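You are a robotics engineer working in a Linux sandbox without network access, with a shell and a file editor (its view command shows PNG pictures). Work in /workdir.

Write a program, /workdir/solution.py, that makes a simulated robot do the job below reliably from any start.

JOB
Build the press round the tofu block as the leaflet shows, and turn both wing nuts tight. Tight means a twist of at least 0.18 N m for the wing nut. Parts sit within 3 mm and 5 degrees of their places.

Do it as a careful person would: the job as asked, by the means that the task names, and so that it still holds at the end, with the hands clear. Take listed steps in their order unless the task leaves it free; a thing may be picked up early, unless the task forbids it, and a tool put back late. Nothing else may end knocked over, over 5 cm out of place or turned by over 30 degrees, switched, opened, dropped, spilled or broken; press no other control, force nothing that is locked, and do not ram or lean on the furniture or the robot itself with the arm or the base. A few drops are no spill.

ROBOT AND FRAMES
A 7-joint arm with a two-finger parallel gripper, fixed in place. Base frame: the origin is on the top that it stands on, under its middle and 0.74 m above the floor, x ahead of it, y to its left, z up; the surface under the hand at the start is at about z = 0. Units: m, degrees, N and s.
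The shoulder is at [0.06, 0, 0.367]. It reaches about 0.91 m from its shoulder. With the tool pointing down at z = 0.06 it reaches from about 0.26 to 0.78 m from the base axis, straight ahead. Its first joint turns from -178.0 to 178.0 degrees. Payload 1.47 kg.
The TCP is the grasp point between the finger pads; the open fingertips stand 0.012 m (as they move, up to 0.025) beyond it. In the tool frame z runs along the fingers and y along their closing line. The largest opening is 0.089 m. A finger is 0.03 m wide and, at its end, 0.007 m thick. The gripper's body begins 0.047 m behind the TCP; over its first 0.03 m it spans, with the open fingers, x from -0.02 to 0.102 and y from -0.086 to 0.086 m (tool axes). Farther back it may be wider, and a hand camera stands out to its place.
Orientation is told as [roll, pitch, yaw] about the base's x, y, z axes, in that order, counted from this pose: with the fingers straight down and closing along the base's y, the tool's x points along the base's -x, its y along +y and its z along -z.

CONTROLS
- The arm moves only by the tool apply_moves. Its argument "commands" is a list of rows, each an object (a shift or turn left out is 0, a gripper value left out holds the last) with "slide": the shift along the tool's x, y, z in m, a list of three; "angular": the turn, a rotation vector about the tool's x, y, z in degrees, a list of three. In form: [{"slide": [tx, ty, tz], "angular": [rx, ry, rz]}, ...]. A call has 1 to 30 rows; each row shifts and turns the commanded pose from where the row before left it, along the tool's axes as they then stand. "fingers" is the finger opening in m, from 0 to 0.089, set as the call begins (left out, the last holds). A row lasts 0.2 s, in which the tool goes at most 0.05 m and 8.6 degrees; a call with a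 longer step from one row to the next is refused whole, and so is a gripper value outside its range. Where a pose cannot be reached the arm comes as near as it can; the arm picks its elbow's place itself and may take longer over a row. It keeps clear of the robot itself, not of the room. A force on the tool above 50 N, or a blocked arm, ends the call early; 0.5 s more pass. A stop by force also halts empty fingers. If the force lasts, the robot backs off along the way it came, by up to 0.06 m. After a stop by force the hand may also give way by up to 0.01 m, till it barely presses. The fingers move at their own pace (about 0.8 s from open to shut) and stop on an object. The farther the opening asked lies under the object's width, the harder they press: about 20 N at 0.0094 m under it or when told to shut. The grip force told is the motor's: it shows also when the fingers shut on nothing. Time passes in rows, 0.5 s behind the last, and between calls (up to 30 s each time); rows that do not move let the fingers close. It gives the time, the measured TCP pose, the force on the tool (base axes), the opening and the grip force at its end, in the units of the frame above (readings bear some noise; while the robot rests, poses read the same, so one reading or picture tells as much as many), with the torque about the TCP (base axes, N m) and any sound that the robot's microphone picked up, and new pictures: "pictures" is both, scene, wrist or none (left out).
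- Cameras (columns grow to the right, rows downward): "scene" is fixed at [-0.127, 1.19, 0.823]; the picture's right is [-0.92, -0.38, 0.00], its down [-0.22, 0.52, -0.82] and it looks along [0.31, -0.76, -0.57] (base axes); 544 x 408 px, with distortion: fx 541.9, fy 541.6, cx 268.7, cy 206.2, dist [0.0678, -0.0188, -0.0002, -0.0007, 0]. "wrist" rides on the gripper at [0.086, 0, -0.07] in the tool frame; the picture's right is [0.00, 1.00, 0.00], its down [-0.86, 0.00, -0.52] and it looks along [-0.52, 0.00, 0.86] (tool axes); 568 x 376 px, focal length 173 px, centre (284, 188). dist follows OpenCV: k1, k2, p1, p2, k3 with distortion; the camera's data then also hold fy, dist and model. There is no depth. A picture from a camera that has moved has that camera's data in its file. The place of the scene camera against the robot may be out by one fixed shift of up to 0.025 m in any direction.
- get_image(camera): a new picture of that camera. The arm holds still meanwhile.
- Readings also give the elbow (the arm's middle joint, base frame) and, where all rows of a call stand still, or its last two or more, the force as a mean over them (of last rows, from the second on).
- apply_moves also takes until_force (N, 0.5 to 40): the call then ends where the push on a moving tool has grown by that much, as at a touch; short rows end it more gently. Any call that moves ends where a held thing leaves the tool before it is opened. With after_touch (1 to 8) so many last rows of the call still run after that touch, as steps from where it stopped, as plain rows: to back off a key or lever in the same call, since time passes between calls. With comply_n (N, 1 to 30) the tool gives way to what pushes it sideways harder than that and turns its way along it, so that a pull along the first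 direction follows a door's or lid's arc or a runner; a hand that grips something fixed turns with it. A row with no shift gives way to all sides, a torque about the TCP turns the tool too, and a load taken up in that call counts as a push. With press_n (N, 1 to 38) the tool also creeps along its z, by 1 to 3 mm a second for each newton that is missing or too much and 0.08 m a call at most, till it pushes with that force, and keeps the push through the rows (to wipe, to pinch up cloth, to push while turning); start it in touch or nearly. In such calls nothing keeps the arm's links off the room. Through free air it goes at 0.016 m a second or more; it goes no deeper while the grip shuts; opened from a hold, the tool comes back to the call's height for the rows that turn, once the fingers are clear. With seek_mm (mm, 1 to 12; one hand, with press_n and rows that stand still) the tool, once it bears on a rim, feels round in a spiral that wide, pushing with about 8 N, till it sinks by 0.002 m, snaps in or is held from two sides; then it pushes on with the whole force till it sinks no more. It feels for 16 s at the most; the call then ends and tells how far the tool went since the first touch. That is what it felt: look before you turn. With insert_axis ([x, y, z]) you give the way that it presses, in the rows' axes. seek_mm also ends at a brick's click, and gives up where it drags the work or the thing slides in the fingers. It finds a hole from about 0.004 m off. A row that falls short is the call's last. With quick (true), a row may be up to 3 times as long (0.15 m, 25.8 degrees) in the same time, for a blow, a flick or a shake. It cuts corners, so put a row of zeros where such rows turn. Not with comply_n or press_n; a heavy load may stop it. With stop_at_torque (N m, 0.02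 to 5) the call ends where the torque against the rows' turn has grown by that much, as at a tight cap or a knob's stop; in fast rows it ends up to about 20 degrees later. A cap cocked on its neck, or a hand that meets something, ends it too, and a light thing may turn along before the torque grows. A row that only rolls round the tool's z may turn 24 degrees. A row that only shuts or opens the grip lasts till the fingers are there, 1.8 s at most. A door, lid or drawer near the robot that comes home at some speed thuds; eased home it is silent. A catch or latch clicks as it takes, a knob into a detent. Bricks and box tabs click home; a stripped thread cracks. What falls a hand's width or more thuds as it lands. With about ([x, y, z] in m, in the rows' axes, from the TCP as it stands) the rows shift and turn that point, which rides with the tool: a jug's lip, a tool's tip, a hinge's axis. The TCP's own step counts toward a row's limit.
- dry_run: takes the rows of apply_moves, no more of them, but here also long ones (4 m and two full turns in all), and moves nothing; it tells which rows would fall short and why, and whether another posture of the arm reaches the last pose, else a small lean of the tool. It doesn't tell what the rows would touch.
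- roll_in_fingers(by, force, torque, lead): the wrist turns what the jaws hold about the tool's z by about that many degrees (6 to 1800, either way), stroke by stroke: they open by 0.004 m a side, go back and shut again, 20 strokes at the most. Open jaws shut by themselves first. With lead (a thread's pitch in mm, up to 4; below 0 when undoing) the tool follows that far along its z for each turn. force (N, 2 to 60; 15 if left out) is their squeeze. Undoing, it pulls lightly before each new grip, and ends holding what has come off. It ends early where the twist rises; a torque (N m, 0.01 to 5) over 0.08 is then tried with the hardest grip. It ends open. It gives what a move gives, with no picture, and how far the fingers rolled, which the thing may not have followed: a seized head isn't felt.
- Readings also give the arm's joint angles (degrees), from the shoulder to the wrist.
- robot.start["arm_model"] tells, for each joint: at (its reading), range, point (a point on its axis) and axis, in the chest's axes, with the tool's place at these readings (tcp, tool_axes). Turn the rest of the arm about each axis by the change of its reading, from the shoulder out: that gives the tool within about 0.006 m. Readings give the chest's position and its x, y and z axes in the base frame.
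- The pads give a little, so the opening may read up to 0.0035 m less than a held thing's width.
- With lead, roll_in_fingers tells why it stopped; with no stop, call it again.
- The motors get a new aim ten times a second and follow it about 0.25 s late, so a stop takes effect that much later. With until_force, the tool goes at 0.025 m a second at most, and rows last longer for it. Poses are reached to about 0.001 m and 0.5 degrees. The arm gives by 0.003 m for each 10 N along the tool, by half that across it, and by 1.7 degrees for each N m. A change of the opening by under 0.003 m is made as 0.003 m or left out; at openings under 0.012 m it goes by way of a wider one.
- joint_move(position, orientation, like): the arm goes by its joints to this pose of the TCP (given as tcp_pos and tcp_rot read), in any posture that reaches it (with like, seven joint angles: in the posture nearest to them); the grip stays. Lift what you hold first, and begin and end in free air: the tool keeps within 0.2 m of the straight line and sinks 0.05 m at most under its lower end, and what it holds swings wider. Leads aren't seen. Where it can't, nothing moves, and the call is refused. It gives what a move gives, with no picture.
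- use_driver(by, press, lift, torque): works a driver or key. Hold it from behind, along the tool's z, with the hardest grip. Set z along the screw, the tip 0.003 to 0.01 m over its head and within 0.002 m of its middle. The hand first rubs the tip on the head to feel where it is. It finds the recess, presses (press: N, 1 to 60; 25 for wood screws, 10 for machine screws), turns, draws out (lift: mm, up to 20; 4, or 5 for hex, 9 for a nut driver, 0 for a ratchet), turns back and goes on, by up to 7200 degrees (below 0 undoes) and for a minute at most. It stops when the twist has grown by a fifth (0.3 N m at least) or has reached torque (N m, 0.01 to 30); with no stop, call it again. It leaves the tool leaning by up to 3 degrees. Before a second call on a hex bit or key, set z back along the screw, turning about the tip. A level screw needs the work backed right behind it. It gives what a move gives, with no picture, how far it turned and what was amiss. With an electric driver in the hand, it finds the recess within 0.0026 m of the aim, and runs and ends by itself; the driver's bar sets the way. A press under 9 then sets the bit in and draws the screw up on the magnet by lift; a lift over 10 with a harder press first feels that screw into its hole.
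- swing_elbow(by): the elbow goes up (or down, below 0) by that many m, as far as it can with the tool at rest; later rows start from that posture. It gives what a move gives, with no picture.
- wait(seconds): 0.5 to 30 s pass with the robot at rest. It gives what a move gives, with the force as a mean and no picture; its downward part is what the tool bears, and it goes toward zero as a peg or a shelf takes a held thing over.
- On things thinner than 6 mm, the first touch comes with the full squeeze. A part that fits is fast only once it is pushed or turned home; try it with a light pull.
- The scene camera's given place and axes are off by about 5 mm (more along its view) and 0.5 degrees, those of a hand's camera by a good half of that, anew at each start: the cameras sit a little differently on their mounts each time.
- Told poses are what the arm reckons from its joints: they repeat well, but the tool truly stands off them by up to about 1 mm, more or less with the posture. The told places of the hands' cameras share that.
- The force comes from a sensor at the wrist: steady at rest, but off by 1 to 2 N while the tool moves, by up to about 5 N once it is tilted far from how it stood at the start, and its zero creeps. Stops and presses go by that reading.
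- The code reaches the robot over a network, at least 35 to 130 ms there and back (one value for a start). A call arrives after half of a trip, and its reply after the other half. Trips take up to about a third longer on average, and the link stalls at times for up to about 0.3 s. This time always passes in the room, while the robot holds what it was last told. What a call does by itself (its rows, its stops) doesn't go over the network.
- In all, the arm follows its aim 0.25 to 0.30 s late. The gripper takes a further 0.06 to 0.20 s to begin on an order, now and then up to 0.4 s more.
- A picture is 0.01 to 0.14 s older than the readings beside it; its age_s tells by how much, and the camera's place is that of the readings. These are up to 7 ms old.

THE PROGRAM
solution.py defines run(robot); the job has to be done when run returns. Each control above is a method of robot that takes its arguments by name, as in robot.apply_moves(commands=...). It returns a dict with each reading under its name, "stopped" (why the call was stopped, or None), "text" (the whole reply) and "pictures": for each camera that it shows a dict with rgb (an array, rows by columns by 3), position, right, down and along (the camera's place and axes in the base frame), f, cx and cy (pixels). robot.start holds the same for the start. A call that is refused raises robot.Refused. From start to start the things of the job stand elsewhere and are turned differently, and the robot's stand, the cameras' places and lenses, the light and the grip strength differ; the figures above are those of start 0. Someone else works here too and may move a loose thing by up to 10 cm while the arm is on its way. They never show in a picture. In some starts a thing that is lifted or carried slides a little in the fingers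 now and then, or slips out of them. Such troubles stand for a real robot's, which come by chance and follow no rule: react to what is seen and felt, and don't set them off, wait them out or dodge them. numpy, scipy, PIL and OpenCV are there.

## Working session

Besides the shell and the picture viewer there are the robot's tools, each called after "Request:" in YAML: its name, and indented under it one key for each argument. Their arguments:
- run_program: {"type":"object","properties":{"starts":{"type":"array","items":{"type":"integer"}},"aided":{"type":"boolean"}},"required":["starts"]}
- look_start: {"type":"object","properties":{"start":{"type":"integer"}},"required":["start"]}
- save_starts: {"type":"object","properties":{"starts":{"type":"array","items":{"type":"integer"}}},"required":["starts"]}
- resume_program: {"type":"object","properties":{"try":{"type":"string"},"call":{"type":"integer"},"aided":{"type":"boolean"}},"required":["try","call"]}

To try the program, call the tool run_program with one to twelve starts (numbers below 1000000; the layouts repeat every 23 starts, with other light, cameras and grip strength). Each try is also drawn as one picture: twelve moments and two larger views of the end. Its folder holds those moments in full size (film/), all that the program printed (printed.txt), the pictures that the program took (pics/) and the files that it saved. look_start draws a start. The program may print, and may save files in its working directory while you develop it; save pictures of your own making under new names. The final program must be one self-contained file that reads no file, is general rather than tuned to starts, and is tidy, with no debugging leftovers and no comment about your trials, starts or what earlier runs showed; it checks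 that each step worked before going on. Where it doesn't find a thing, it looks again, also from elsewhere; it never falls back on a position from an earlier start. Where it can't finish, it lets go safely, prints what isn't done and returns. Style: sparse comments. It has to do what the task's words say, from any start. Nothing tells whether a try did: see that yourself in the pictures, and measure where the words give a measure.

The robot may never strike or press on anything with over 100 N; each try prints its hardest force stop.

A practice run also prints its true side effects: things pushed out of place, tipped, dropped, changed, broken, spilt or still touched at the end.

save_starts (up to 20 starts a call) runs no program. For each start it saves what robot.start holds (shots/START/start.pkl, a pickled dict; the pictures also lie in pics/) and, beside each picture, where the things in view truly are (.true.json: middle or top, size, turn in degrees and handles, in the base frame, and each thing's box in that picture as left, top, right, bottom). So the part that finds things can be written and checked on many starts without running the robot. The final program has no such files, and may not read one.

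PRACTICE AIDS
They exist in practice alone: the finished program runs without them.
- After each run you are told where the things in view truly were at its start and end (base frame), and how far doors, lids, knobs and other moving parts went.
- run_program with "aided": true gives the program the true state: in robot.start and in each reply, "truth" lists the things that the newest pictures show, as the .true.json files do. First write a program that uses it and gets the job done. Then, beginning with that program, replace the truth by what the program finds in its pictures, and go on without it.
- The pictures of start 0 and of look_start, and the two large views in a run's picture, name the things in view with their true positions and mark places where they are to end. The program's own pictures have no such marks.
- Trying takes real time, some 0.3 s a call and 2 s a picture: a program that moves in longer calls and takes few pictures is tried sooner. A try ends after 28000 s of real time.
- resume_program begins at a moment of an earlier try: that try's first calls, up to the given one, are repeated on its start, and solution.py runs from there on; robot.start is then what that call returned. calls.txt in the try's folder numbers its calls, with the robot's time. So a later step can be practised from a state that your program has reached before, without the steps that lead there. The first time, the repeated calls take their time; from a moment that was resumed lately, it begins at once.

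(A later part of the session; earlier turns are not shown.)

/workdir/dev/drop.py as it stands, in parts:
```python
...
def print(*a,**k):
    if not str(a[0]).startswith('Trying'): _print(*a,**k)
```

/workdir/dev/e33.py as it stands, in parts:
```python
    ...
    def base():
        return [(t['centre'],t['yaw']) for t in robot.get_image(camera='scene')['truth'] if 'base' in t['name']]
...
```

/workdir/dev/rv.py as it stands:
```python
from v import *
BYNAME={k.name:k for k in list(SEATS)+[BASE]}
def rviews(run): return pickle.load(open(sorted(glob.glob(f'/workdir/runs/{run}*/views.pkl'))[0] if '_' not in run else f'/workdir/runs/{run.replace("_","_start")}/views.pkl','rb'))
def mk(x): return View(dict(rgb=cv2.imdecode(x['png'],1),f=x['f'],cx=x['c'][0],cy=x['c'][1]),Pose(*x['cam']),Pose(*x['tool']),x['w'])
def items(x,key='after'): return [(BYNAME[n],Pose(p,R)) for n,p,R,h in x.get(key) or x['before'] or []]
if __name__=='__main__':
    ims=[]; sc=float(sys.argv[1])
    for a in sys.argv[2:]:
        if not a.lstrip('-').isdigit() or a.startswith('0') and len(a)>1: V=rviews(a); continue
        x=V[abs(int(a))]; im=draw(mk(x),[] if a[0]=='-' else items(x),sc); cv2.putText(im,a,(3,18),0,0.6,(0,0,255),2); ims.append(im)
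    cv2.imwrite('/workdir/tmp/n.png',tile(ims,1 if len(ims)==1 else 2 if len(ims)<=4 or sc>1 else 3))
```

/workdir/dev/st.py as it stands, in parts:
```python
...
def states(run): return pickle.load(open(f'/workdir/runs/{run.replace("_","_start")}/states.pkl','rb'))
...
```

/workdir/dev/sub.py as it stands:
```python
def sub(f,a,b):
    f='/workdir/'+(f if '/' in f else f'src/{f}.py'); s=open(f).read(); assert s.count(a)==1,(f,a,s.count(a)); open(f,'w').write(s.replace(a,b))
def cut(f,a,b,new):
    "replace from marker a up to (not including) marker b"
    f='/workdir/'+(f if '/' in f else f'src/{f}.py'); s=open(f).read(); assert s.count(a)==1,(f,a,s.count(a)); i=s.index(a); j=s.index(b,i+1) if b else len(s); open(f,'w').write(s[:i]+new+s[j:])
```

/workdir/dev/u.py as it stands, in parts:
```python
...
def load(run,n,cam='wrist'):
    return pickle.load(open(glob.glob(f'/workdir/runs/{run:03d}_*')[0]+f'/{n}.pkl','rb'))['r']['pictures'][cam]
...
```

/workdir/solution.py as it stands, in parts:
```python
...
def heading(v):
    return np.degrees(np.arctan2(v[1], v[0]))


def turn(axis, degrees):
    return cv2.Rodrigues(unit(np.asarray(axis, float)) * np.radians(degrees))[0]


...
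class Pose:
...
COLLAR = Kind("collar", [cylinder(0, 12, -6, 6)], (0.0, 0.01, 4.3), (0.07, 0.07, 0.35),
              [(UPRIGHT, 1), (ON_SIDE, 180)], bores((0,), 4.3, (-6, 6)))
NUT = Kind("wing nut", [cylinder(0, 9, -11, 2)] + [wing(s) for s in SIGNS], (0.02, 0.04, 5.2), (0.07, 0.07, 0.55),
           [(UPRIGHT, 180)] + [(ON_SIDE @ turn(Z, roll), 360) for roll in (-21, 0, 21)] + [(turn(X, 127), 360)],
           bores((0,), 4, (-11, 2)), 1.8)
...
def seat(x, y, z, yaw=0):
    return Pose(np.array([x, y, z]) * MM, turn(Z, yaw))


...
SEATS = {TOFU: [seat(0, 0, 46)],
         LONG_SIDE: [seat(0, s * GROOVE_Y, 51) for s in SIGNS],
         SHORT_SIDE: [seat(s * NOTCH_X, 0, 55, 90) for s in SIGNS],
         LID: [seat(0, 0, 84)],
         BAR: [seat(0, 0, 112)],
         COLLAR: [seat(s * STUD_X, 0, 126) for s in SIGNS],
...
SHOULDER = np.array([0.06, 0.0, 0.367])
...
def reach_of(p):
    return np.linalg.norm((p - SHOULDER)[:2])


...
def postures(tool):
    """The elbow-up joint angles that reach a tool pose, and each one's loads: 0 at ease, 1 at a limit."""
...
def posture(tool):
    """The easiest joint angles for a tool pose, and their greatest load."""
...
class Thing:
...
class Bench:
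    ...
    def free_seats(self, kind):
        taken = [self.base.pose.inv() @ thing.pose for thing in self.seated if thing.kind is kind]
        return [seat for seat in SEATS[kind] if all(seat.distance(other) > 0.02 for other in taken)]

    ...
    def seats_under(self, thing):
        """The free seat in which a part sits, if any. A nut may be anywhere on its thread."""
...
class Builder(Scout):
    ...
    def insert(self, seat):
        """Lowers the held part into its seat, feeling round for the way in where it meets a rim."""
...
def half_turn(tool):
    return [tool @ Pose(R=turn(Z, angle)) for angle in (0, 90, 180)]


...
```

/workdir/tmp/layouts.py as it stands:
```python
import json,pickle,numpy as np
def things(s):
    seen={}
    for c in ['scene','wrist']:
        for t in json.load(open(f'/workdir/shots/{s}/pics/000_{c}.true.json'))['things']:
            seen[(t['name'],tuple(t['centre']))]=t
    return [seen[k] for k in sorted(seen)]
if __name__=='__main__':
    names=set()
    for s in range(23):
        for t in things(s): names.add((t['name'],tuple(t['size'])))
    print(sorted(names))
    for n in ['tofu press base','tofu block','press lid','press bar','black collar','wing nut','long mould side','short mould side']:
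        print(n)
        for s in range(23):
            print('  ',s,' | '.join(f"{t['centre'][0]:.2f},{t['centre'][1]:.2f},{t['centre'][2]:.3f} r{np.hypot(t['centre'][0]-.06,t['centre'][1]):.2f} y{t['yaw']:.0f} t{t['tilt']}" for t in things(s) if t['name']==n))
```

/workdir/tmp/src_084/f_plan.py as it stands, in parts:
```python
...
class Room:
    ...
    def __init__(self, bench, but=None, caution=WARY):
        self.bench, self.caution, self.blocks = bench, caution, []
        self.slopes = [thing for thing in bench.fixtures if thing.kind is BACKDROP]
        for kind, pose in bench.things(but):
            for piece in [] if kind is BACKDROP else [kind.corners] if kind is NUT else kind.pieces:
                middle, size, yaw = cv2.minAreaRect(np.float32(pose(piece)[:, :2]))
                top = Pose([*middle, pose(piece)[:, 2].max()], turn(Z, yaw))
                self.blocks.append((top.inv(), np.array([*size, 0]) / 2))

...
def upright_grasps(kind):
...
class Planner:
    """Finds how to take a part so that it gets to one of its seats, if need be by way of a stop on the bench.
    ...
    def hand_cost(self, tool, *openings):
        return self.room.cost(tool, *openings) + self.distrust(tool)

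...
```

```bash
cd /workdir; ls runs/084_start115 runs/080_start115 runs/038_start0; cat dev/lg.sh; grep -n -E "screw_down|start_thread" runs/084_start115/log.txt runs/038_start0/log.txt | cut -c1-200; cat > dev/t62.py <<'E'
import sys; sys.path.insert(0,'tmp')
from layouts import *
exec(open('solution.py').read())
print([s.p for s in SEATS[NUT]])
for s in range(23):
    for t in things(s):
        if t['name']=='tofu press base':
            b=Pose([*t['centre'][:2],0],turn(Z,t['yaw']))
            print(s,b.p.round(3),t['yaw'],[round(reach_of((b@x).p),3) for x in SEATS[NUT]])
E
python3 dev/t62.py
```

```text
runs/038_start0:
calls.txt
film.png
log.txt
printed.txt
solution.py
states.pkl
views.pkl

runs/080_start115:
calls.txt
film
film.png
pics
printed.txt
solution.py

runs/084_start115:
calls.txt
film
film.png
log.txt
pics
printed.txt
solution.py
states.pkl
views.pkl
#!/bin/bash
# lg.sh run from to
if [[ $1 == *_* ]]; then f=/workdir/runs/${1/_/_start}/log.txt; else f=$(ls /workdir/runs/$1*/log.txt|head -1); fi
awk -v a=$2 -v b=$3 '{ if ($1=="m"||$1=="j") n=$2; else if (NF>1 && $(NF-1)=="call") n=$NF; if (n>=a && n<=b) print }' $f | sed "s/^ *//; s/  */ /g; s/, /,/g; s/\[ /[/g; s/\. / /g; s/\.\]/]/g; s/ \]/]/g; s/until_force/uf/; s/'//g; s/: the force on the tool changed.*/ F/; s/ t [0-9.]* / /" | cut -c1-${4:-230}
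runs/038_start0/log.txt:659:  > start_thread call 436
runs/038_start0/log.txt:663:  > screw_down wing nut [265.4 283.2 149.7] rpy [  0.2   0.  -36.4] 143.9 call 439
runs/038_start0/log.txt:927:  > start_thread call 637
runs/038_start0/log.txt:931:  > screw_down wing nut [245.7  88.3 149.7] rpy [-0.2 -0.1 83.9] 84.32 call 640
[array([-0.098,  0.   ,  0.143]), array([0.098, 0.   , 0.143])]
0 [0.254 0.185 0.   ] 84.0 [np.float64(0.204), np.float64(0.349)]
1 [0.339 0.232 0.   ] -92.0 [np.float64(0.434), np.float64(0.306)]
2 [0.518 0.019 0.   ] -135.0 [np.float64(0.535), np.float64(0.392)]
3 [0.294 0.321 0.   ] -93.0 [np.float64(0.482), np.float64(0.32)]
4 [0.321 0.295 0.   ] -12.0 [np.float64(0.356), np.float64(0.45)]
5 [ 0.286 -0.319  0.   ] 178.0 [np.float64(0.457), np.float64(0.341)]
6 [0.306 0.286 0.   ] -18.0 [np.float64(0.351), np.float64(0.425)]
7 [ 0.338 -0.217  0.   ] -90.0 [np.float64(0.302), np.float64(0.42)]
8 [0.351 0.279 0.   ] -91.0 [np.float64(0.477), np.float64(0.341)]
9 [0.283 0.301 0.   ] -106.0 [np.float64(0.468), np.float64(0.285)]
10 [0.337 0.166 0.   ] -172.0 [np.float64(0.415), np.float64(0.236)]
11 [0.335 0.282 0.   ] -83.0 [np.float64(0.462), np.float64(0.341)]
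12 [0.302 0.333 0.   ] -89.0 [np.float64(0.493), np.float64(0.339)]
13 [0.332 0.298 0.   ] -87.0 [np.float64(0.477), np.float64(0.342)]
14 [ 0.408 -0.011  0.   ] -130.0 [np.float64(0.416), np.float64(0.298)]
15 [ 0.34  -0.319  0.   ] 179.0 [np.float64(0.496), np.float64(0.366)]
16 [0.297 0.288 0.   ] -88.0 [np.float64(0.451), np.float64(0.306)]
17 [0.303 0.253 0.   ] -88.0 [np.float64(0.425), np.float64(0.291)]
18 [0.342 0.279 0.   ] -88.0 [np.float64(0.469), np.float64(0.338)]
19 [0.456 0.058 0.   ] -148.0 [np.float64(0.492), np.float64(0.313)]
20 [0.366 0.287 0.   ] -95.0 [np.float64(0.497), np.float64(0.353)]
21 [0.322 0.245 0.   ] -6.0 [np.float64(0.304), np.float64(0.429)]
22 [0.486 0.042 0.   ] -136.0 [np.float64(0.509), np.float64(0.356)]
```

```bash
cd /workdir; for f in runs/*_start{0,10,33,102,125}/log.txt; do [ -f $f ] && grep -q screw_down $f && { echo $f; grep -E "screw_down|> line_up \[ *-?98|^ *j " $f | grep -B2 screw_down | sed 's/  */ /g' | cut -c1-170; }; done 2>/dev/null | tail -70
```

```text
runs/038_start0/log.txt
 > line_up [ 98. 0. 143.] rpy [ 0. 0. -30.] call 428
 j 430 t 795.7 [265. 284. 197.] [ 4. -16. 51. 151. 19. 40. -104.] [ 1. 0. -1. 0. -1. -0. 1.] w 41.6 g 19.5 
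 > screw_down wing nut [265.4 283.2 149.7] rpy [ 0.2 0. -36.4] 143.9 call 439
--
 j 629 t 1223.5 [463. 110. 291.] [ 80. -32. -49. 153. 94. -23. -101.] [-3. 2. 2. 0. 1. 2. -0.] w 41.6 g 19.3 
 j 630 t 1225.6 [252. 91. 212.] [ 120. -55. -67. 156. 125. -67. -168.] [-0. 1. 0. -0. 0. 1. -1.] w 41.6 g 19.6 
 > screw_down wing nut [245.7 88.3 149.7] rpy [-0.2 -0.1 83.9] 84.32 call 640
runs/052_start10/log.txt
 j 430 t 878.8 [ 257. -221. 250.] [-49. -29. 1. 158. 1. 52. -90.] [ 0. 0. -0. -0. -0. 0. -0.] w 88.7 g 0.1 
 j 432 t 887.0 [436. 179. 197.] [ 75. 3. -50. 138. 4. 40. -90.] [-4. -0. 4. -0. -1. 0. 0.] w 88.7 g 0.1 
 > screw_down wing nut [437.3 177.2 142.8] rpy [ 0. -0. 148.] 112.8 call 433
 ! screw_down Lost("the wing nut isn't on its stud")
--
 > line_up [ 98. 0. 143.] rpy [ 0. 0. -150.] 0 call 504
 j 505 t 1055.7 [435. 179. 198.] [ 80. 3. -54. 139. 3. 40. -104.] [-12. -1. 12. 0. -1. 0. 1.] w 41.5 g 28.3 
 > screw_down wing nut [434.7 178.2 149.7] rpy [ -0. -0.1 127.7] 127.2 call 515
runs/054_start10/log.txt
 > line_up [ 98. 0. 143.] rpy [ 0. 0. -165.] 0 call 448
 j 449 t 934.9 [435. 178. 197.] [ 68. 2. -42. 139. 3. 40. -90.] [-13. -0. 13. -0. -1. -0. 1.] w 41.5 g 27.7 
 > screw_down wing nut [433.9 178. 149.7] rpy [ 0.1 0.1 113.3] 113.6 call 459
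--
 j 665 t 1456.3 [378. 255. 249.] [ -26. -17. 50. 148. -112. -18. -95.] [ 1. 0. -1. -0. -2. 1. 2.] w 41.5 g 27.9 
 j 666 t 1457.8 [241. 150. 214.] [ -45. -25. 69. 146. -148. -48. -98.] [ 1. 1. -1. -0. -2. 1. 2.] w 41.5 g 28.0 
 > screw_down wing nut [240. 149.5 149.7] rpy [ -0.1 0.4 -81.7] -81.41 call 677
runs/055_start33/log.txt
 > line_up [ 98. 0. 143.] rpy [ 0. 0. 15.] call 454
 j 457 t 948.1 [435. 180. 213.] [102. -1. -77. 138. -1. 42. -86.] [-31. 1. 31. -0. 1. 0. -1.] w 41.6 g 28.1 
 > screw_down wing nut [435.5 179.2 149.7] rpy [ -0. -0.1 -67.1] 112.9 call 468
--
 j 717 t 1558.9 [432. 170. 250.] [ -39. -17. 49. 148. -111. -17. 5.] [-1. -0. 1. 0. 1. -0. -1.] w 41.6 g 28.4 
 j 718 t 1560.5 [240. 152. 213.] [ -44. -25. 69. 146. -148. -48. 38.] [-1. -1. 0. 0. 1. -0. -1.] w 41.6 g 27.9 
 > screw_down wing nut [241. 152.6 149.7] rpy [ -0.1 0.2 -37. ] 143.2 call 729
```

```bash
cd /workdir; dev/lg.sh 038_0 625 700 190
```

```text
m 625 6 [0 0 -85] {} [382.3 -235.7 213.3] [0.1,-0.2,42.6] w 41.6 g 19.9 F [0.4,-0.5,0.6] T [0.07,0.05,-0.05] 
j 626 [487 97 239] [43 -10 -34 150 63 21 -33] [-3 0 3 -0 0 0 0] w 41.6 g 19.6 
refused joint_move it found no way there; nothing moved [120 -55 -67 156 125 -67 -168]
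refused joint_move it found no way there; nothing moved [80 -32 -49 153 94 -23 -101]
j 627 [501 109 295] [60 -21 -40 151 79 -1 -67] [-1 0 1 0 -1 0 1] w 41.6 g 20.0 
refused joint_move it found no way there; nothing moved [80 -32 -49 153 94 -23 -101]
j 628 [488 111 301] [70 -26 -44 152 86 -12 -83] [-3 1 2 1 -6 1 6] w 41.6 g 19.7 
j 629 [463 110 291] [80 -32 -49 153 94 -23 -101] [-3 2 2 0 1 2 -0] w 41.6 g 19.3 
j 630 [252 91 212] [120 -55 -67 156 125 -67 -168] [-0 1 0 -0 0 1 -1] w 41.6 g 19.6 
m 631 1 [-0.4 -0.6 15] {} [251.2 90.4 197.7] [0.0,0.2,-96.0] w 41.6 g 20.3 F [0.3,-0.6,0.8] T [0.1,0.02,-0.04] 
= inspect_grip 0.7642 vs grasp [-0.2 0.3 -0.7] rpy [1.5 -0.2 0.1] TRUE d [1.4 0.1 -0.7] yaw -6.0 tilt 1 v122
= track_base 0.746 [255.1 186.5 -0] rpy [0 -0 84.3] TRUE d [1.1 0.5 -70] yaw 84.0 tilt 0
m 633 1 [-2 -6.1 10] {} [244.9 89.6 187.8] [0.1,1.5,-95.5] w 41.6 g 19.8 F [0.4,-0.4,0.8] T [0.07,0.06,-0.04] 
m 634 3 [-0.4 0 12.6] {uf: 5} [245.2 89 174.6] [0.0,1.5,-95.6] w 41.6 g 20.1 F [0.3,-0.5,0.8] T [0.06,0.05,-0.04] 
= inspect_grip 0.7437 vs grasp [0 -0.4 -0.3] rpy [0.9 -0.3 0.1] TRUE d [0.3 0.8 -1.3] yaw -5.0 tilt 2 v123
= track_base 0.7729 [254.8 186.7 -0] rpy [0 -0 84.4] TRUE d [0.8 0.7 -70] yaw 84.0 tilt 0
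> insert [-98 0 143] rpy [0 0 90] call 635
m 636 1 [-0.4 0 0.7] {} [245.2 89.2 174.7] [0.3,1.0,-95.5] w 41.6 g 19.7 F [0.4,-0.6,0.8] T [0.09,0.05,-0.04] 
m 637 13 [-0.2 -0.1 9.8] {uf: 3.5} [245 88.4 166] [0.3,1.0,-95.6] w 41.6 g 19.8 F [-0.4,-1.2,0.6] T [0.03,0.07,-0.05] stopped in row 12 F
> start_thread call 637
m 638 10 [-0.1 -1 0.3] {press_n: 3} [245 88.4 165.7] [0.2,1.0,173.9] w 41.6 g 19.8 F [1.5,-3.7,1.5] T [0.03,0.06,0.0] 
m 639 11 [0.1 0 -3] {uf: 2.5} [245 88.4 165.7] [0.2,1.1,173.8] w 41.6 g 19.8 F [0.4,-1.0,1.1] T [0.07,0.09,-0.06] stopped in row 2 F
m 640 1 [0 0 0] {fingers: 0.054} [244.5 89.7 165.7] [0.2,1.1,174.3] w 54.5 g 0.1 F [0.7,-0.3,0.8] T [0.05,0.1,-0.04] 
> screw_down wing nut [245.7 88.3 149.7] rpy [-0.2 -0.1 83.9] 84.32 call 640
m 641 5 [0.1 1.1 0] {} [244.8 88.9 165.6] [-0.2,0.9,-95.4] w 54.5 g 0.1 F [0.5,-0.8,0.9] T [0.12,0.07,-0.05] 
m 642 2 [0.9 0.1 -12.3] {} [245 89 178.2] [-0.1,0.0,-95.6] w 54.5 g 0.0 F [0.4,-0.5,0.6] T [0.08,0.05,-0.03] 
m 643 1 [0 0 0] {fingers: 0.0} [245 89 178.1] [-0.2,0.0,-95.6] w 4.1 g 18.6 F [0.3,-0.4,0.8] T [0.06,0.06,-0.02] 
m 644 30 [0 -0.1 0.4] {stop_at_torque: 0.08} [245.4 88.3 177.7] [0.5,0.0,144.4] w 4.1 g 17.5 F [2.0,-3.2,1.1] T [0.07,0.1,0.0] 
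m 645 15 [0 0.1 0.2] {stop_at_torque: 0.08} [245 88 177.5] [0.2,0.4,84.6] w 4.1 g 17.8 F [0.0,-4.2,2.2] T [-0.1,0.07,-0.02] 
m 646 1 [0 0 0] {fingers: 0.054} [245.1 88.2 177.5] [0.2,0.4,84.5] w 54.0 g 0.0 F [0.5,-0.4,0.8] T [0.07,0.07,-0.03] 
m 647 10 [0.1 0.9 0] {} [245 88.5 177.8] [-0.3,0.0,-95.0] w 54.0 g 0.1 F [0.2,-0.3,1.0] T [0.06,0.02,-0.03] 
m 648 1 [0.3 0 0] {} [245 88.6 177.3] [-0.2,0.0,-95.3] w 54.0 g 0.1 F [0.4,-0.4,1.1] T [0.06,0.05,-0.03] 
m 649 1 [0 0 0] {fingers: 0.0} [245.1 88.6 177.2] [-0.2,0.0,-95.2] w 4.1 g 17.9 F [0.5,-0.5,1.1] T [0.07,0.05,-0.01] 
m 650 30 [0 0 0.4] {stop_at_torque: 0.08} [244.8 88.3 176.6] [0.1,-0.1,144.7] w 4.1 g 18.0 F [0.3,-0.2,1.0] T [0.07,0.06,-0.02] 
m 651 15 [0 0 0.2] {stop_at_torque: 0.08} [244.8 88.2 176.4] [0.4,0.0,84.9] w 4.1 g 17.9 F [-0.4,-1.2,1.0] T [0.03,0.06,-0.02] 
m 652 1 [0 0 0] {fingers: 0.054} [245.3 88.7 176.8] [0.2,-0.1,84.9] w 54.0 g 0.0 F [0.3,-0.7,0.9] T [0.11,0.05,-0.03] 
m 653 10 [-0.1 0.1 0] {} [244.9 89.2 176.6] [-0.4,-0.1,-95.0] w 54.0 g 0.1 F [0.3,-0.3,0.8] T [0.07,0.04,-0.04] 
m 654 1 [0 0.1 0] {} [245.1 89.2 176.6] [-0.3,-0.2,-95.4] w 54.0 g 0.3 F [0.2,-0.3,0.9] T [0.06,0.03,-0.03] 
m 655 1 [0 0 0] {fingers: 0.0} [244.9 89.1 176.6] [-0.3,-0.2,-95.4] w 4.1 g 18.1 F [-0.2,-0.4,0.9] T [0.07,0.07,-0.04] 
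m 656 30 [0 0 0.4] {stop_at_torque: 0.08} [245.6 88.2 176.2] [0.4,0.1,144.8] w 4.1 g 17.4 F [1.8,-3.5,0.8] T [0.03,0.04,0.0] 
m 657 15 [0 0 0.2] {stop_at_torque: 0.08} [244.7 88.1 176.1] [0.0,0.4,84.9] w 4.1 g 18.2 F [-0.4,-4.3,1.9] T [0.01,0.08,0.0] 
m 658 1 [0 0 0] {fingers: 0.054} [244.8 88.3 176.1] [0.0,0.3,84.9] w 54.0 g 0.0 F [0.5,-0.4,0.6] T [0.06,0.06,-0.04] 
m 659 10 [0.1 0.9 0] {} [245 88.5 176.4] [-0.2,-0.2,-94.9] w 54.0 g 0.0 F [0.3,-0.5,1.0] T [0.09,0.04,-0.03] 
m 660 1 [0.3 0 0] {} [245.2 88.4 176.5] [-0.2,-0.2,-95.2] w 54.0 g 0.2 F [0.2,-0.4,0.8] T [0.07,0.03,-0.03] 
m 661 1 [0 0 0] {fingers: 0.0} [245 88.4 176.5] [-0.2,-0.2,-95.3] w 4.1 g 18.9 F [-0.6,-0.3,0.8] T [0.08,0.03,-0.04] 
m 662 30 [0 0 0.4] {stop_at_torque: 0.08} [244.8 88.6 176.1] [0.1,-0.3,144.8] w 4.1 g 17.8 F [0.6,-0.3,1.0] T [0.06,0.07,-0.02] 
m 663 15 [0 0 0.2] {stop_at_torque: 0.08} [245 88.7 175.9] [0.2,-0.1,84.8] w 4.1 g 17.8 F [0.2,-0.8,0.6] T [0.11,0.07,-0.01] 
m 664 1 [0 0 0] {fingers: 0.054} [245 88.6 176] [0.2,-0.1,84.8] w 53.6 g 0.0 F [0.4,-0.7,0.6] T [0.11,0.06,-0.03] 
m 665 10 [0 0 0] {} [245.1 88.8 175.6] [-0.4,-0.1,-95.0] w 53.6 g 0.1 F [0.5,-0.3,0.5] T [0.05,0.08,-0.05] 
m 666 1 [0 0 0] {} [245.1 88.5 175.6] [-0.3,-0.2,-95.3] w 53.6 g 0.1 F [0.6,-0.3,0.6] T [0.05,0.08,-0.03] 
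m 667 1 [0 0 0] {fingers: 0.0} [245.1 88.5 175.5] [-0.3,-0.2,-95.4] w 4.1 g 18.5 F [0.3,-0.2,0.8] T [0.05,0.08,-0.04] 
m 668 30 [0 0 0.4] {stop_at_torque: 0.08} [244.9 88.5 175.1] [0.1,-0.1,144.8] w 4.1 g 17.4 F [0.6,-0.7,0.7] T [0.06,0.09,-0.02] 
m 669 15 [0 0 0.2] {stop_at_torque: 0.08} [244.9 88.4 174.9] [0.0,0.0,84.8] w 4.1 g 18.1 F [0.5,-0.4,0.6] T [0.04,0.08,-0.01] 
m 670 1 [0 0 0] {fingers: 0.054} [244.9 88.4 174.8] [0.0,0.0,84.8] w 54.5 g 0.0 F [0.6,-0.2,0.5] T [0.03,0.08,-0.03] 
m 671 10 [0 0 0] {} [245.6 88.5 175.4] [-0.2,0.1,-95.1] w 54.5 g 0.1 F [0.7,-0.7,0.5] T [0.09,0.1,-0.03] 
m 672 1 [0 0 0] {} [245.3 88.9 175.3] [-0.2,0.0,-95.2] w 54.5 g 0.0 F [0.7,-0.3,0.5] T [0.05,0.1,-0.03] 
m 673 1 [0 0 0] {fingers: 0.0} [245.2 88.9 175.3] [-0.3,0.0,-95.2] w 4.1 g 17.8 F [0.1,-0.3,0.7] T [0.05,0.12,-0.05] 
m 674 30 [0 0 0.4] {stop_at_torque: 0.08} [245.3 88.3 174.9] [0.1,0.0,144.6] w 4.1 g 18.3 F [0.4,-0.7,0.7] T [0.07,0.11,-0.01] 
m 675 15 [0 0 0.2] {stop_at_torque: 0.08} [244.8 88.2 174.7] [0.2,0.3,84.8] w 4.1 g 18.4 F [0.5,-1.3,1.1] T [0.05,0.07,-0.01] 
m 676 1 [0 0 0] {fingers: 0.054} [244.9 88.4 174.6] [0.2,0.3,84.8] w 54.0 g 0.1 F [0.5,-0.3,0.8] T [0.05,0.06,-0.03] 
m 677 10 [0 0.3 0] {} [245.3 88.9 174.8] [-0.2,0.1,-95.2] w 54.0 g 0.1 F [0.6,-0.4,0.7] T [0.06,0.09,-0.03] 
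m 678 1 [0.1 0 0] {} [245.2 88.7 174.9] [-0.2,0.0,-95.5] w 54.0 g 0.1 F [0.7,-0.3,0.8] T [0.05,0.09,-0.03] 
m 679 1 [0 0 0] {fingers: 0.0} [245.1 88.7 174.8] [-0.2,0.0,-95.5] w 4.1 g 18.1 F [0.1,-0.3,0.8] T [0.04,0.09,-0.03] 
m 680 30 [0 0 0.4] {stop_at_torque: 0.08} [245.1 88.5 174.4] [-0.1,-0.1,144.7] w 4.1 g 17.9 F [1.3,-0.9,0.4] T [0.12,0.23,-0.06] 
m 681 15 [0 0 0.2] {stop_at_torque: 0.08} [245.1 88.3 174.4] [0.0,-0.1,85.0] w 4.1 g 18.1 F [0.8,0.5,0.7] T [-0.17,0.07,0.0] 
m 682 1 [0 0 0] {fingers: 0.054} [245 88.4 174.3] [0.0,-0.1,84.6] w 54.0 g 0.0 F [0.7,-0.4,0.4] T [0.06,0.11,-0.03] 
m 683 10 [0 -0.2 0] {} [245.6 88.8 174.3] [-0.3,0.1,-95.1] w 54.0 g 0.0 F [0.5,-0.2,0.4] T [0.05,0.07,-0.05] 
m 684 1 [-0.1 0 0] {} [245.5 88.5 174.4] [-0.2,0.0,-95.4] w 54.0 g 0.0 F [0.5,-0.3,0.4] T [0.06,0.07,-0.04] 
m 685 1 [0 0 0] {fingers: 0.0} [245.3 88.5 174.3] [-0.3,0.0,-95.4] w 4.1 g 18.7 F [0.5,-0.5,0.5] T [0.06,0.09,-0.03] 
m 686 30 [0 0 0.4] {stop_at_torque: 0.08} [245.3 88.2 173.5] [0.1,-0.1,144.5] w 4.1 g 18.3 F [0.8,-0.5,0.6] T [-0.02,0.0,-0.02] 
m 687 15 [0 0 0.2] {stop_at_torque: 0.08} [245 88.1 173.3] [0.2,0.1,84.6] w 4.1 g 17.6 F [0.4,-1.8,1.3] T [0.26,0.09,-0.06] 
m 688 1 [0 0 0] {fingers: 0.054} [245.1 88.2 173.3] [0.1,0.1,84.6] w 54.0 g 0.1 F [0.7,-0.5,0.6] T [0.09,0.11,-0.03] 
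m 689 10 [0 0.3 0] {} [245.5 88.7 173] [-0.3,-0.1,-95.3] w 54.0 g 0.0 F [0.8,-0.4,0.4] T [0.07,0.11,-0.04] 
m 690 1 [0.1 0.1 0] {} [245.6 88.5 173.1] [-0.3,-0.1,-95.5] w 54.0 g 0.1 F [0.9,-0.5,0.5] T [0.07,0.12,-0.03] 
m 691 1 [0 0 0] {fingers: 0.0} [245.4 88.5 173] [-0.3,-0.1,-95.3] w 4.1 g 18.5 F [-0.4,-0.4,0.7] T [0.06,0.11,-0.03] 
m 692 30 [0 0 0.4] {stop_at_torque: 0.08} [245.2 88.7 172.6] [0.1,-0.3,144.9] w 4.1 g 17.9 F [0.3,-0.6,0.5] T [0.12,0.21,-0.07] 
m 693 15 [0 0 0.2] {stop_at_torque: 0.08} [244.9 88.3 172.4] [0.0,0.0,84.8] w 4.1 g 18.4 F [1.1,0.4,0.8] T [-0.12,0.12,-0.01] 
m 694 1 [0 0 0] {fingers: 0.054} [244.9 88.1 172.7] [0.0,0.0,84.8] w 54.0 g 0.0 F [0.5,-0.4,0.6] T [0.06,0.07,-0.04] 
m 695 10 [0.1 -0.2 0] {} [244.7 88.2 172.8] [-0.2,0.0,-95.2] w 54.0 g 0.0 F [0.8,-0.3,0.7] T [0.05,0.12,-0.04] 
m 696 1 [-0.1 -0.1 0] {} [245.2 88.4 172.9] [-0.2,0.0,-95.5] w 54.0 g 0.1 F [1.0,-0.2,0.8] T [0.02,0.14,-0.04] 
m 697 1 [0 0 0] {fingers: 0.0} [245.1 88.4 172.8] [-0.2,0.0,-95.5] w 4.1 g 18.4 F [0.8,-0.3,0.9] T [0.02,0.15,-0.04] 
m 698 30 [0.1 0.1 0.4] {stop_at_torque: 0.08} [245.2 88 172.4] [0.0,0.0,144.7] w 4.1 g 18.1 F [0.5,0.4,0.7] T [-0.06,0.01,-0.02] 
m 699 15 [0 0 0.2] {stop_at_torque: 0.08} [245 87.8 172.2] [0.0,0.0,84.7] w 4.1 g 18.2 F [0.6,0.1,0.6] T [0.0,0.08,-0.02] 
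m 700 1 [0 0 0] {fingers: 0.054} [245 87.8 172.1] [0.0,0.0,84.7] w 54.0 g 0.1 F [0.6,-0.6,0.6] T [0.09,0.09,-0.04] 
```

```bash
cd /workdir; cat dev/sheet.py dev/moved.py; ls runs/085_start137/pics | grep png | wc -l; wc -l runs/085_start137/calls.txt; python3 - <<'E'
import json,glob
fs=sorted(glob.glob('/workdir/runs/085_start137/pics/*.json'))
calls=[l.split() for l in open('/workdir/runs/085_start137/calls.txt')]
im=[c for c in calls if c[-1]=='get_image']
print(len(fs),len(im),fs[:3])
print(open(fs[5]).read()[:400])
E
```

```text
import sys,glob,cv2,numpy as np
run=sys.argv[1].replace('_','_start'); fs=sorted(glob.glob(f'/workdir/runs/{run}/pics/*wrist.png'),key=lambda f:int(f.split('/')[-1].split('_')[0]))
ims=[]
for a in range(int(sys.argv[2]),min(int(sys.argv[3]),len(fs))):
    im=cv2.resize(cv2.imread(fs[a])[:320],(200,113),interpolation=cv2.INTER_AREA); cv2.putText(im,str(a),(3,14),0,0.5,(0,0,255),2); ims.append(im)
while len(ims)%7: ims.append(ims[0]*0)
cv2.imwrite('/workdir/tmp/n.png',np.vstack([np.hstack(ims[i:i+7]) for i in range(0,len(ims),7)])); print(len(fs))
"things that moved while not the one being handled"
from rv import *
for r in sys.argv[1:]:
  for f in sorted(glob.glob(f'/workdir/runs/{r.replace("_","_start")}{"" if "_" in r else "_*"}/views.pkl')):
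    V=pickle.load(open(f,'rb')); known={}
    for i,x in enumerate(V):
        for t in x['truth'] or []:
            if t['name'] in('tofu press base','tofu press leaflet','green board','teal board') or t['name'] not in NAMES.values():
                o=known.get(t['name'])
                if o and (np.linalg.norm(np.subtract(o['centre'],t['centre']))>0.0025 or abs(wrap(o['yaw']-t['yaw']))>1.5): print(f[14:-10],'v',i,t['name'],(np.subtract(t['centre'],o['centre'])*1000).round(),t['yaw']-o['yaw'])
                known[t['name']]=t
159
808 runs/085_start137/calls.txt
159 157 ['/workdir/runs/085_start137/pics/000_scene.json', '/workdir/runs/085_start137/pics/000_wrist.json', '/workdir/runs/085_start137/pics/004_wrist.json']
{"position": [0.4462, -0.0357, 0.4065], "right": [0.8211, -0.5707, -0.0017], "down": [-0.539, -0.7766, 0.3263], "along": [-0.1875, -0.267, -0.9453], "f": 172.6, "cx": 284.0, "cy": 188.0, "age_s": 0.112}
```

```bash
cd /workdir; python3 dev/sheet.py 085_137 49 98
```

```text
158
```

View /workdir/tmp/n.png

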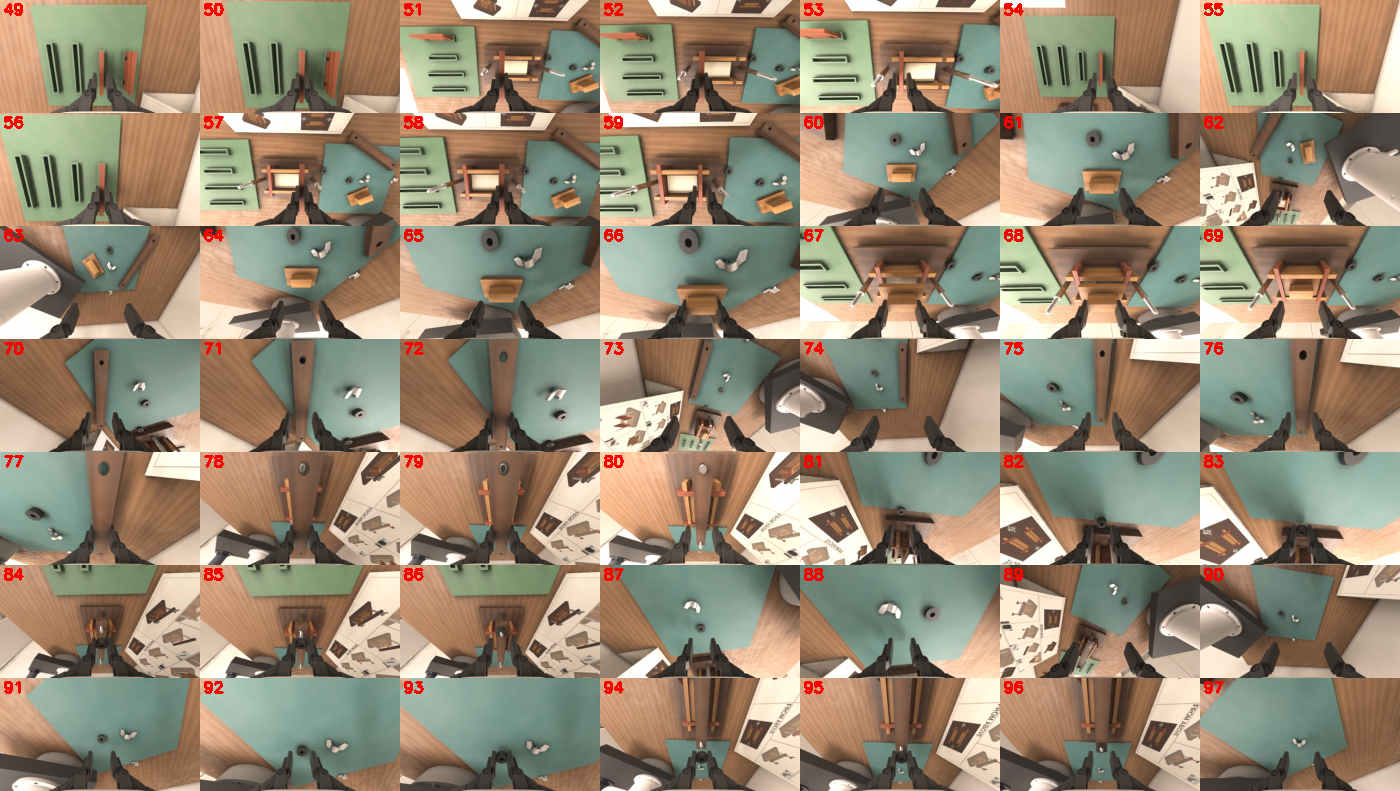

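```bash
cd /workdir; cp -r src tmp/src_085; ./ed.sh <<'E'
sub('d_arm','''def posture(tool):
    """The easiest joint angles for a tool pose, and their greatest load."""
    joints, loads = postures(tool)
    if not len(joints):
        return None, np.inf
''','''def posture(tool, roll=0):
    """The easiest joint angles for a tool that is to roll by an angle either way, and their greatest load."""
    joints, loads = postures(tool)
    if not len(joints):
        return None, np.inf
    loads[:, 6] += roll / 170
''')
sub('f_plan','''class Room:
''','''def half_turn(tool):
    """The poses through which a tool turns a nut in one stroke, with some room to spare at both ends."""
    return [tool @ Pose(R=turn(Z, angle)) for angle in (0, -15, 90, 195)]


class Room:
''')
cut('f_plan','''    def _best_seat(self, grasp):''','''    @functools.cached_property
    def spots''','''    def stroke_cost(self, tool, opening):
        """The cost of a half turn, all of which has to lie within the last joint's range."""
        strain = posture(tool @ Pose(R=turn(Z, 90)), 105)[1]
        return max(self.hand_cost(pose, opening) for pose in half_turn(tool)) + strain ** 24

    def _best_seat(self, grasp):
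        """The cost and the pose of the easiest free seat for a part held so."""
        turns = range(0, 360, 15 if self.kind in (COLLAR, NUT) else 180)
        cost = self.stroke_cost if self.kind is NUT else self.hand_cost
        seats = self.bench.seats_under(self.thing) or self.bench.free_seats(self.kind)
        poses = [seat @ Pose(R=turn(Z, yaw)) for seat in seats for yaw in turns]
        costs = [cost(self.bench.base.pose @ pose @ grasp.tool, grasp.opening) for pose in poses]
        return min(costs), poses[np.argmin(costs)]

''')
sub('h_build','''def half_turn(tool):
    return [tool @ Pose(R=turn(Z, angle)) for angle in (0, 90, 180)]


''','')
E
cat dev/sub.py; grep -n -A22 "def stroke_cost" src/f_plan.py; ./mk.sh; cat dev/st.py | head -30; cat > dev/t63.py <<'E'
import sys,pickle
exec(open('solution.py').read())
np.set_printoptions(suppress=True,linewidth=200,precision=2)
def bench_of(d):
    L=lambda ts:[Thing(globals()[k.replace("LEAFLET","BACKDROP")],Pose(*p)) for k,p in ts]; b=Bench(Pose(*d['base']))
    b.boards,b.fixtures,b.loose,b.seated=L(d['boards']),L(d['fixtures']),L(d['loose']),L(d['seated']); return b
for run in sys.argv[1:]:
    S=pickle.load(open(f'runs/{run}/states.pkl','rb'))
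    d=[v for k,v in S.items() if k[1]=='screw_down'][-1]; b=bench_of(d)
    nut=[t for t in b.loose if t.kind is NUT][0]; pl=Planner(b,nut); g=upright_grasps(NUT)[0]; seat=b.free_seats(NUT)[0]
    print(run,reach_of((b.base.pose@seat).p))
    for yaw in range(0,360,15):
        tool=b.base.pose@seat@Pose(R=turn(Z,yaw))@g.tool
        j,s=posture(tool@Pose(R=turn(Z,90)),105)
        print(round((heading(tool.x)-heading(tool.p-SHOULDER))%360),np.array([pl.hand_cost(p,g.opening) for p in half_turn(tool)]),round(s,2),round(pl.stroke_cost(tool,g.opening),2),j.round())
E
python3 dev/t63.py 038_start0 055_start33
```

```text
def sub(f,a,b):
    f='/workdir/'+(f if '/' in f else f'src/{f}.py'); s=open(f).read(); assert s.count(a)==1,(f,a,s.count(a)); open(f,'w').write(s.replace(a,b))
def cut(f,a,b,new):
    "replace from marker a up to (not including) marker b"
    f='/workdir/'+(f if '/' in f else f'src/{f}.py'); s=open(f).read(); assert s.count(a)==1,(f,a,s.count(a)); i=s.index(a); j=s.index(b,i+1) if b else len(s); open(f,'w').write(s[:i]+new+s[j:])
205:    def stroke_cost(self, tool, opening):
206-        """The cost of a half turn, all of which has to lie within the last joint's range."""
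207-        strain = posture(tool @ Pose(R=turn(Z, 90)), 105)[1]
208-        return max(self.hand_cost(pose, opening) for pose in half_turn(tool)) + strain ** 24
209-
210-    def _best_seat(self, grasp):
211-        """The cost and the pose of the easiest free seat for a part held so."""
212-        turns = range(0, 360, 15 if self.kind in (COLLAR, NUT) else 180)
213-        cost = self.stroke_cost if self.kind is NUT else self.hand_cost
214-        seats = self.bench.seats_under(self.thing) or self.bench.free_seats(self.kind)
215-        poses = [seat @ Pose(R=turn(Z, yaw)) for seat in seats for yaw in turns]
216-        costs = [cost(self.bench.base.pose @ pose @ grasp.tool, grasp.opening) for pose in poses]
217-        return min(costs), poses[np.argmin(costs)]
218-
219-    @functools.cached_property
220-    def spots(self):
221-        """Level, empty places on and between the boards, nearby and at an easy reach."""
222-        corners = np.vstack([pose(kind.corners) for kind, pose in self.bench.boards + [self.bench.base]])
223-        area = cv2.convexHull(np.float32(corners[:, :2]))
224-        scored = []
225-        for spot in level_grid(self.bench.base.pose.p, 0, 0.025, 24).reshape(-1, 3):
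226-            levels = self.bench.floor(spot + circle(0, 45, 0, 12))
227-            if cv2.pointPolygonTest(area, spot[:2], False) > 0 and levels.min() == levels.max() < 0.02:
from v import *
def states(run): return pickle.load(open(f'/workdir/runs/{run.replace("_","_start")}/states.pkl','rb'))
def bench_of(d):
    L=lambda ts:[Thing(globals()[k.replace("LEAFLET","BACKDROP")],Pose(*p)) for k,p in ts]; b=Bench(Pose(*d['base']))
    b.boards,b.fixtures,b.loose,b.seated=L(d['boards']),L(d['fixtures']),L(d['loose']),L(d['seated']); return b
def sg(pose,g): return f"{'D' if g.direct else 'i'} w{g.width*1000:.0f} c{g.cost:.1f} slant {angle_between((pose@g.tool).z,-Z):.0f}"
def chain(b,th):
    import time; t=time.time(); pose=th.pose; out=[]
    for _ in range(5):
        P=Planner(b,th); c,g=P.first_move(pose)
        if g is None: out.append('NONE'); break
        if isinstance(g,Shove):
            end=[e for _,e,X_ in P.slides(pose) for x in X_ if x.tool.distance(g.tool)+np.abs(x.stroke-g.stroke).sum()<1e-9][0]
            out.append(f'{c:.1f} {"drag" if g.drag else "shove"} {(g.stroke[:2]*1000).round()} z{((pose@g.tool).p[2]-fingertip(0))*1000:.0f} |'); pose=end; continue
        out.append(f'{c:.1f} '+sg(pose,g))
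        if g.direct and P.best_seat(g)[0]<np.inf: break
        try: put,pose=P.stop(g,pose)
        except Failed as e: out.append(str(e)); break
        out.append(f'-> d{put.distance(th.pose)*1000:.0f} tilt {put.tilt:.0f} slant {angle_between((put@g.tool).z,-Z):.0f} j6 {posture(put@g.tool)[0][5]:.0f} |')
    return ' '.join(' '.join(out).replace('. ',' ').replace('.]',']').split())+f' ({time.time()-t:.1f}s)'
038_start0 0.2056152978477119
149 [1.94 1.91 1.71 1.76] 0.96 2.3 [ -69.  -34.   75.  158. -129.  -45.   58.]
164 [1.91 3.   1.72 1.72] 0.95 3.3 [ -67.  -30.   75.  157. -133.  -42.   48.]
179 [3.   2.28 1.76 1.72] 0.95 3.3 [ -66.  -28.   75.  157. -136.  -40.   36.]
194 [2.28 1.78 1.78 1.75] 0.95 2.58 [ -65.  -24.   75.  156. -140.  -38.   26.]
209 [1.78 1.75 1.78 1.78] 0.95 2.07 [ -64.  -24.   75.  156. -141.  -38.   12.]
224 [1.75 1.71 1.75 1.77] 0.95 2.06 [ -63.  -22.   75.  155. -143.  -37.    0.]
239 [1.71 1.72 1.94 1.75] 0.95 2.23 [ -62.  -20.   75.  155. -146.  -36.  -12.]
254 [1.72 1.75 1.91 1.71] 0.95 2.2 [ -61.  -18.   75.  154. -148.  -35.  -24.]
269 [1.75 1.78 3.   1.72] 0.95 3.3 [ -60.  -16.   74.  154. -152.  -34.  -34.]
284 [1.78 1.78 2.28 1.76] 0.95 2.58 [113. -18. -75. 154. 149. -35.  26.]
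299 [1.78 1.76 1.78 1.78] 0.95 2.07 [114. -20. -75. 155. 146. -36.  14.]
314 [1.76 1.72 1.75 1.78] 0.95 2.07 [114. -20. -75. 155. 145. -36.   0.]
329 [1.72 1.72 1.71 1.75] 0.95 2.04 [115. -23. -75. 156. 141. -37. -10.]
344 [1.72 1.75 1.72 1.94] 0.95 2.23 [116. -24. -75. 156. 140. -38. -24.]
359 [1.75 1.78 1.75 1.91] 0.95 2.2 [117. -26. -75. 156. 138. -39. -36.]
14 [1.78 1.77 1.78 3.  ] 0.95 3.3 [118. -30. -75. 157. 134. -41. -46.]
29 [1.77 1.75 1.78 2.28] 0.96 2.65 [119. -32. -75. 158. 131. -43. -58.]
44 [1.75 1.71 1.76 1.78] 1.02 3.3 [121. -37. -76. 159. 127. -46. -68.]
59 [1.71 1.72 1.72 1.75] 1.08 7.61 [122. -43. -76. 160. 122. -51. -78.]
74 [1.72 1.76 1.72 1.71] 1.15 28.67 [123. -47. -76. 160. 119. -54. -90.]
89 [1.76 1.78 1.75 1.72] 1.21 91.17 [ 125.  -55.  -77.  161.  114.  -61. -100.]
104 [1.78 1.78 1.78 1.75] 1.16 36.17 [ -72.  -47.   76.  160. -119.  -54.   92.]
119 [1.78 1.75 1.77 1.78] 1.09 9.39 [ -71.  -43.   76.  160. -122.  -51.   80.]
134 [1.75 1.94 1.75 1.78] 1.03 3.94 [ -70.  -37.   76.  159. -126.  -47.   70.]
055_start33 0.23659089407261844
58 [1.71 1.69 1.7  1.69] 1.09 9.32 [143. -43. -83. 153. 121. -52. -80.]
73 [1.69 1.66 1.68 1.71] 1.16 36.1 [143. -47. -83. 154. 118. -55. -92.]
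88 [1.66 1.63 1.65 1.69] 1.23 143.84 [ 144.  -52.  -82.  155.  115.  -59. -104.]
103 [1.63 1.65 1.63 1.65] 1.17 45.48 [ -64.  -49.   82.  154. -116.  -57.   94.]
118 [1.65 1.68 1.65 1.63] 1.11 14.4 [ -63.  -42.   83.  153. -121.  -51.   84.]
133 [1.68 1.7  1.69 1.66] 1.04 4.33 [ -63.  -39.   83.  153. -124.  -49.   72.]
148 [1.7  1.68 1.71 1.69] 0.98 2.36 [ -62.  -33.   84.  152. -129.  -45.   62.]
163 [1.68 1.65 1.69 1.7 ] 0.95 1.99 [ -62.  -31.   85.  151. -132.  -43.   50.]
178 [1.65 1.63 1.66 1.68] 0.95 1.98 [ -62.  -28.   86.  150. -135.  -42.   38.]
193 [1.63 1.66 1.63 1.65] 0.95 1.95 [ -62.  -26.   87.  150. -137.  -40.   26.]
208 [1.66 1.69 1.65 1.63] 0.95 1.98 [ -62.  -24.   88.  149. -140.  -39.   14.]
223 [1.69 1.71 1.68 1.65] 0.95 2.0 [ -62.  -23.   88.  149. -141.  -39.    0.]
238 [1.71 1.69 1.7  1.69] 0.95 2.0 [ -62.  -21.   89.  149. -143.  -38.  -12.]
253 [1.69 1.65 1.68 1.71] 0.95 2.0 [ -62.  -21.   89.  149. -144.  -37.  -26.]
268 [1.65 1.63 1.65 1.69] 0.95 1.98 [-36.  15.  86. 147. 153. -35.  34.]
283 [1.63 1.66 1.63 1.66] 0.95 1.95 [-37.  18.  88. 148. 149. -36.  24.]
298 [1.66 1.69 1.66 1.63] 0.95 1.98 [-38.  19.  90. 148. 146. -36.  12.]
313 [1.69 1.7  1.69 1.65] 0.95 1.99 [-38.  19.  89. 148. 147. -36.  -4.]
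328 [1.7  1.68 1.71 1.68] 0.95 2.0 [-38.  19.  90. 148. 146. -36. -18.]
343 [1.68 1.65 1.69 1.7 ] 0.95 1.99 [-38.  19.  89. 148. 147. -36. -34.]
358 [1.65 1.63 1.65 1.68] 0.95 1.97 [-38.  19.  90. 148. 146. -36. -48.]
13 [1.63 1.65 1.63 1.65] 0.95 1.94 [142. -29. -85. 151. 133. -42. -48.]
28 [1.65 1.69 1.66 1.63] 0.96 2.05 [142. -34. -84. 152. 129. -45. -58.]
43 [1.69 1.71 1.69 1.66] 1.03 3.71 [142. -37. -84. 152. 126. -47. -70.]
```

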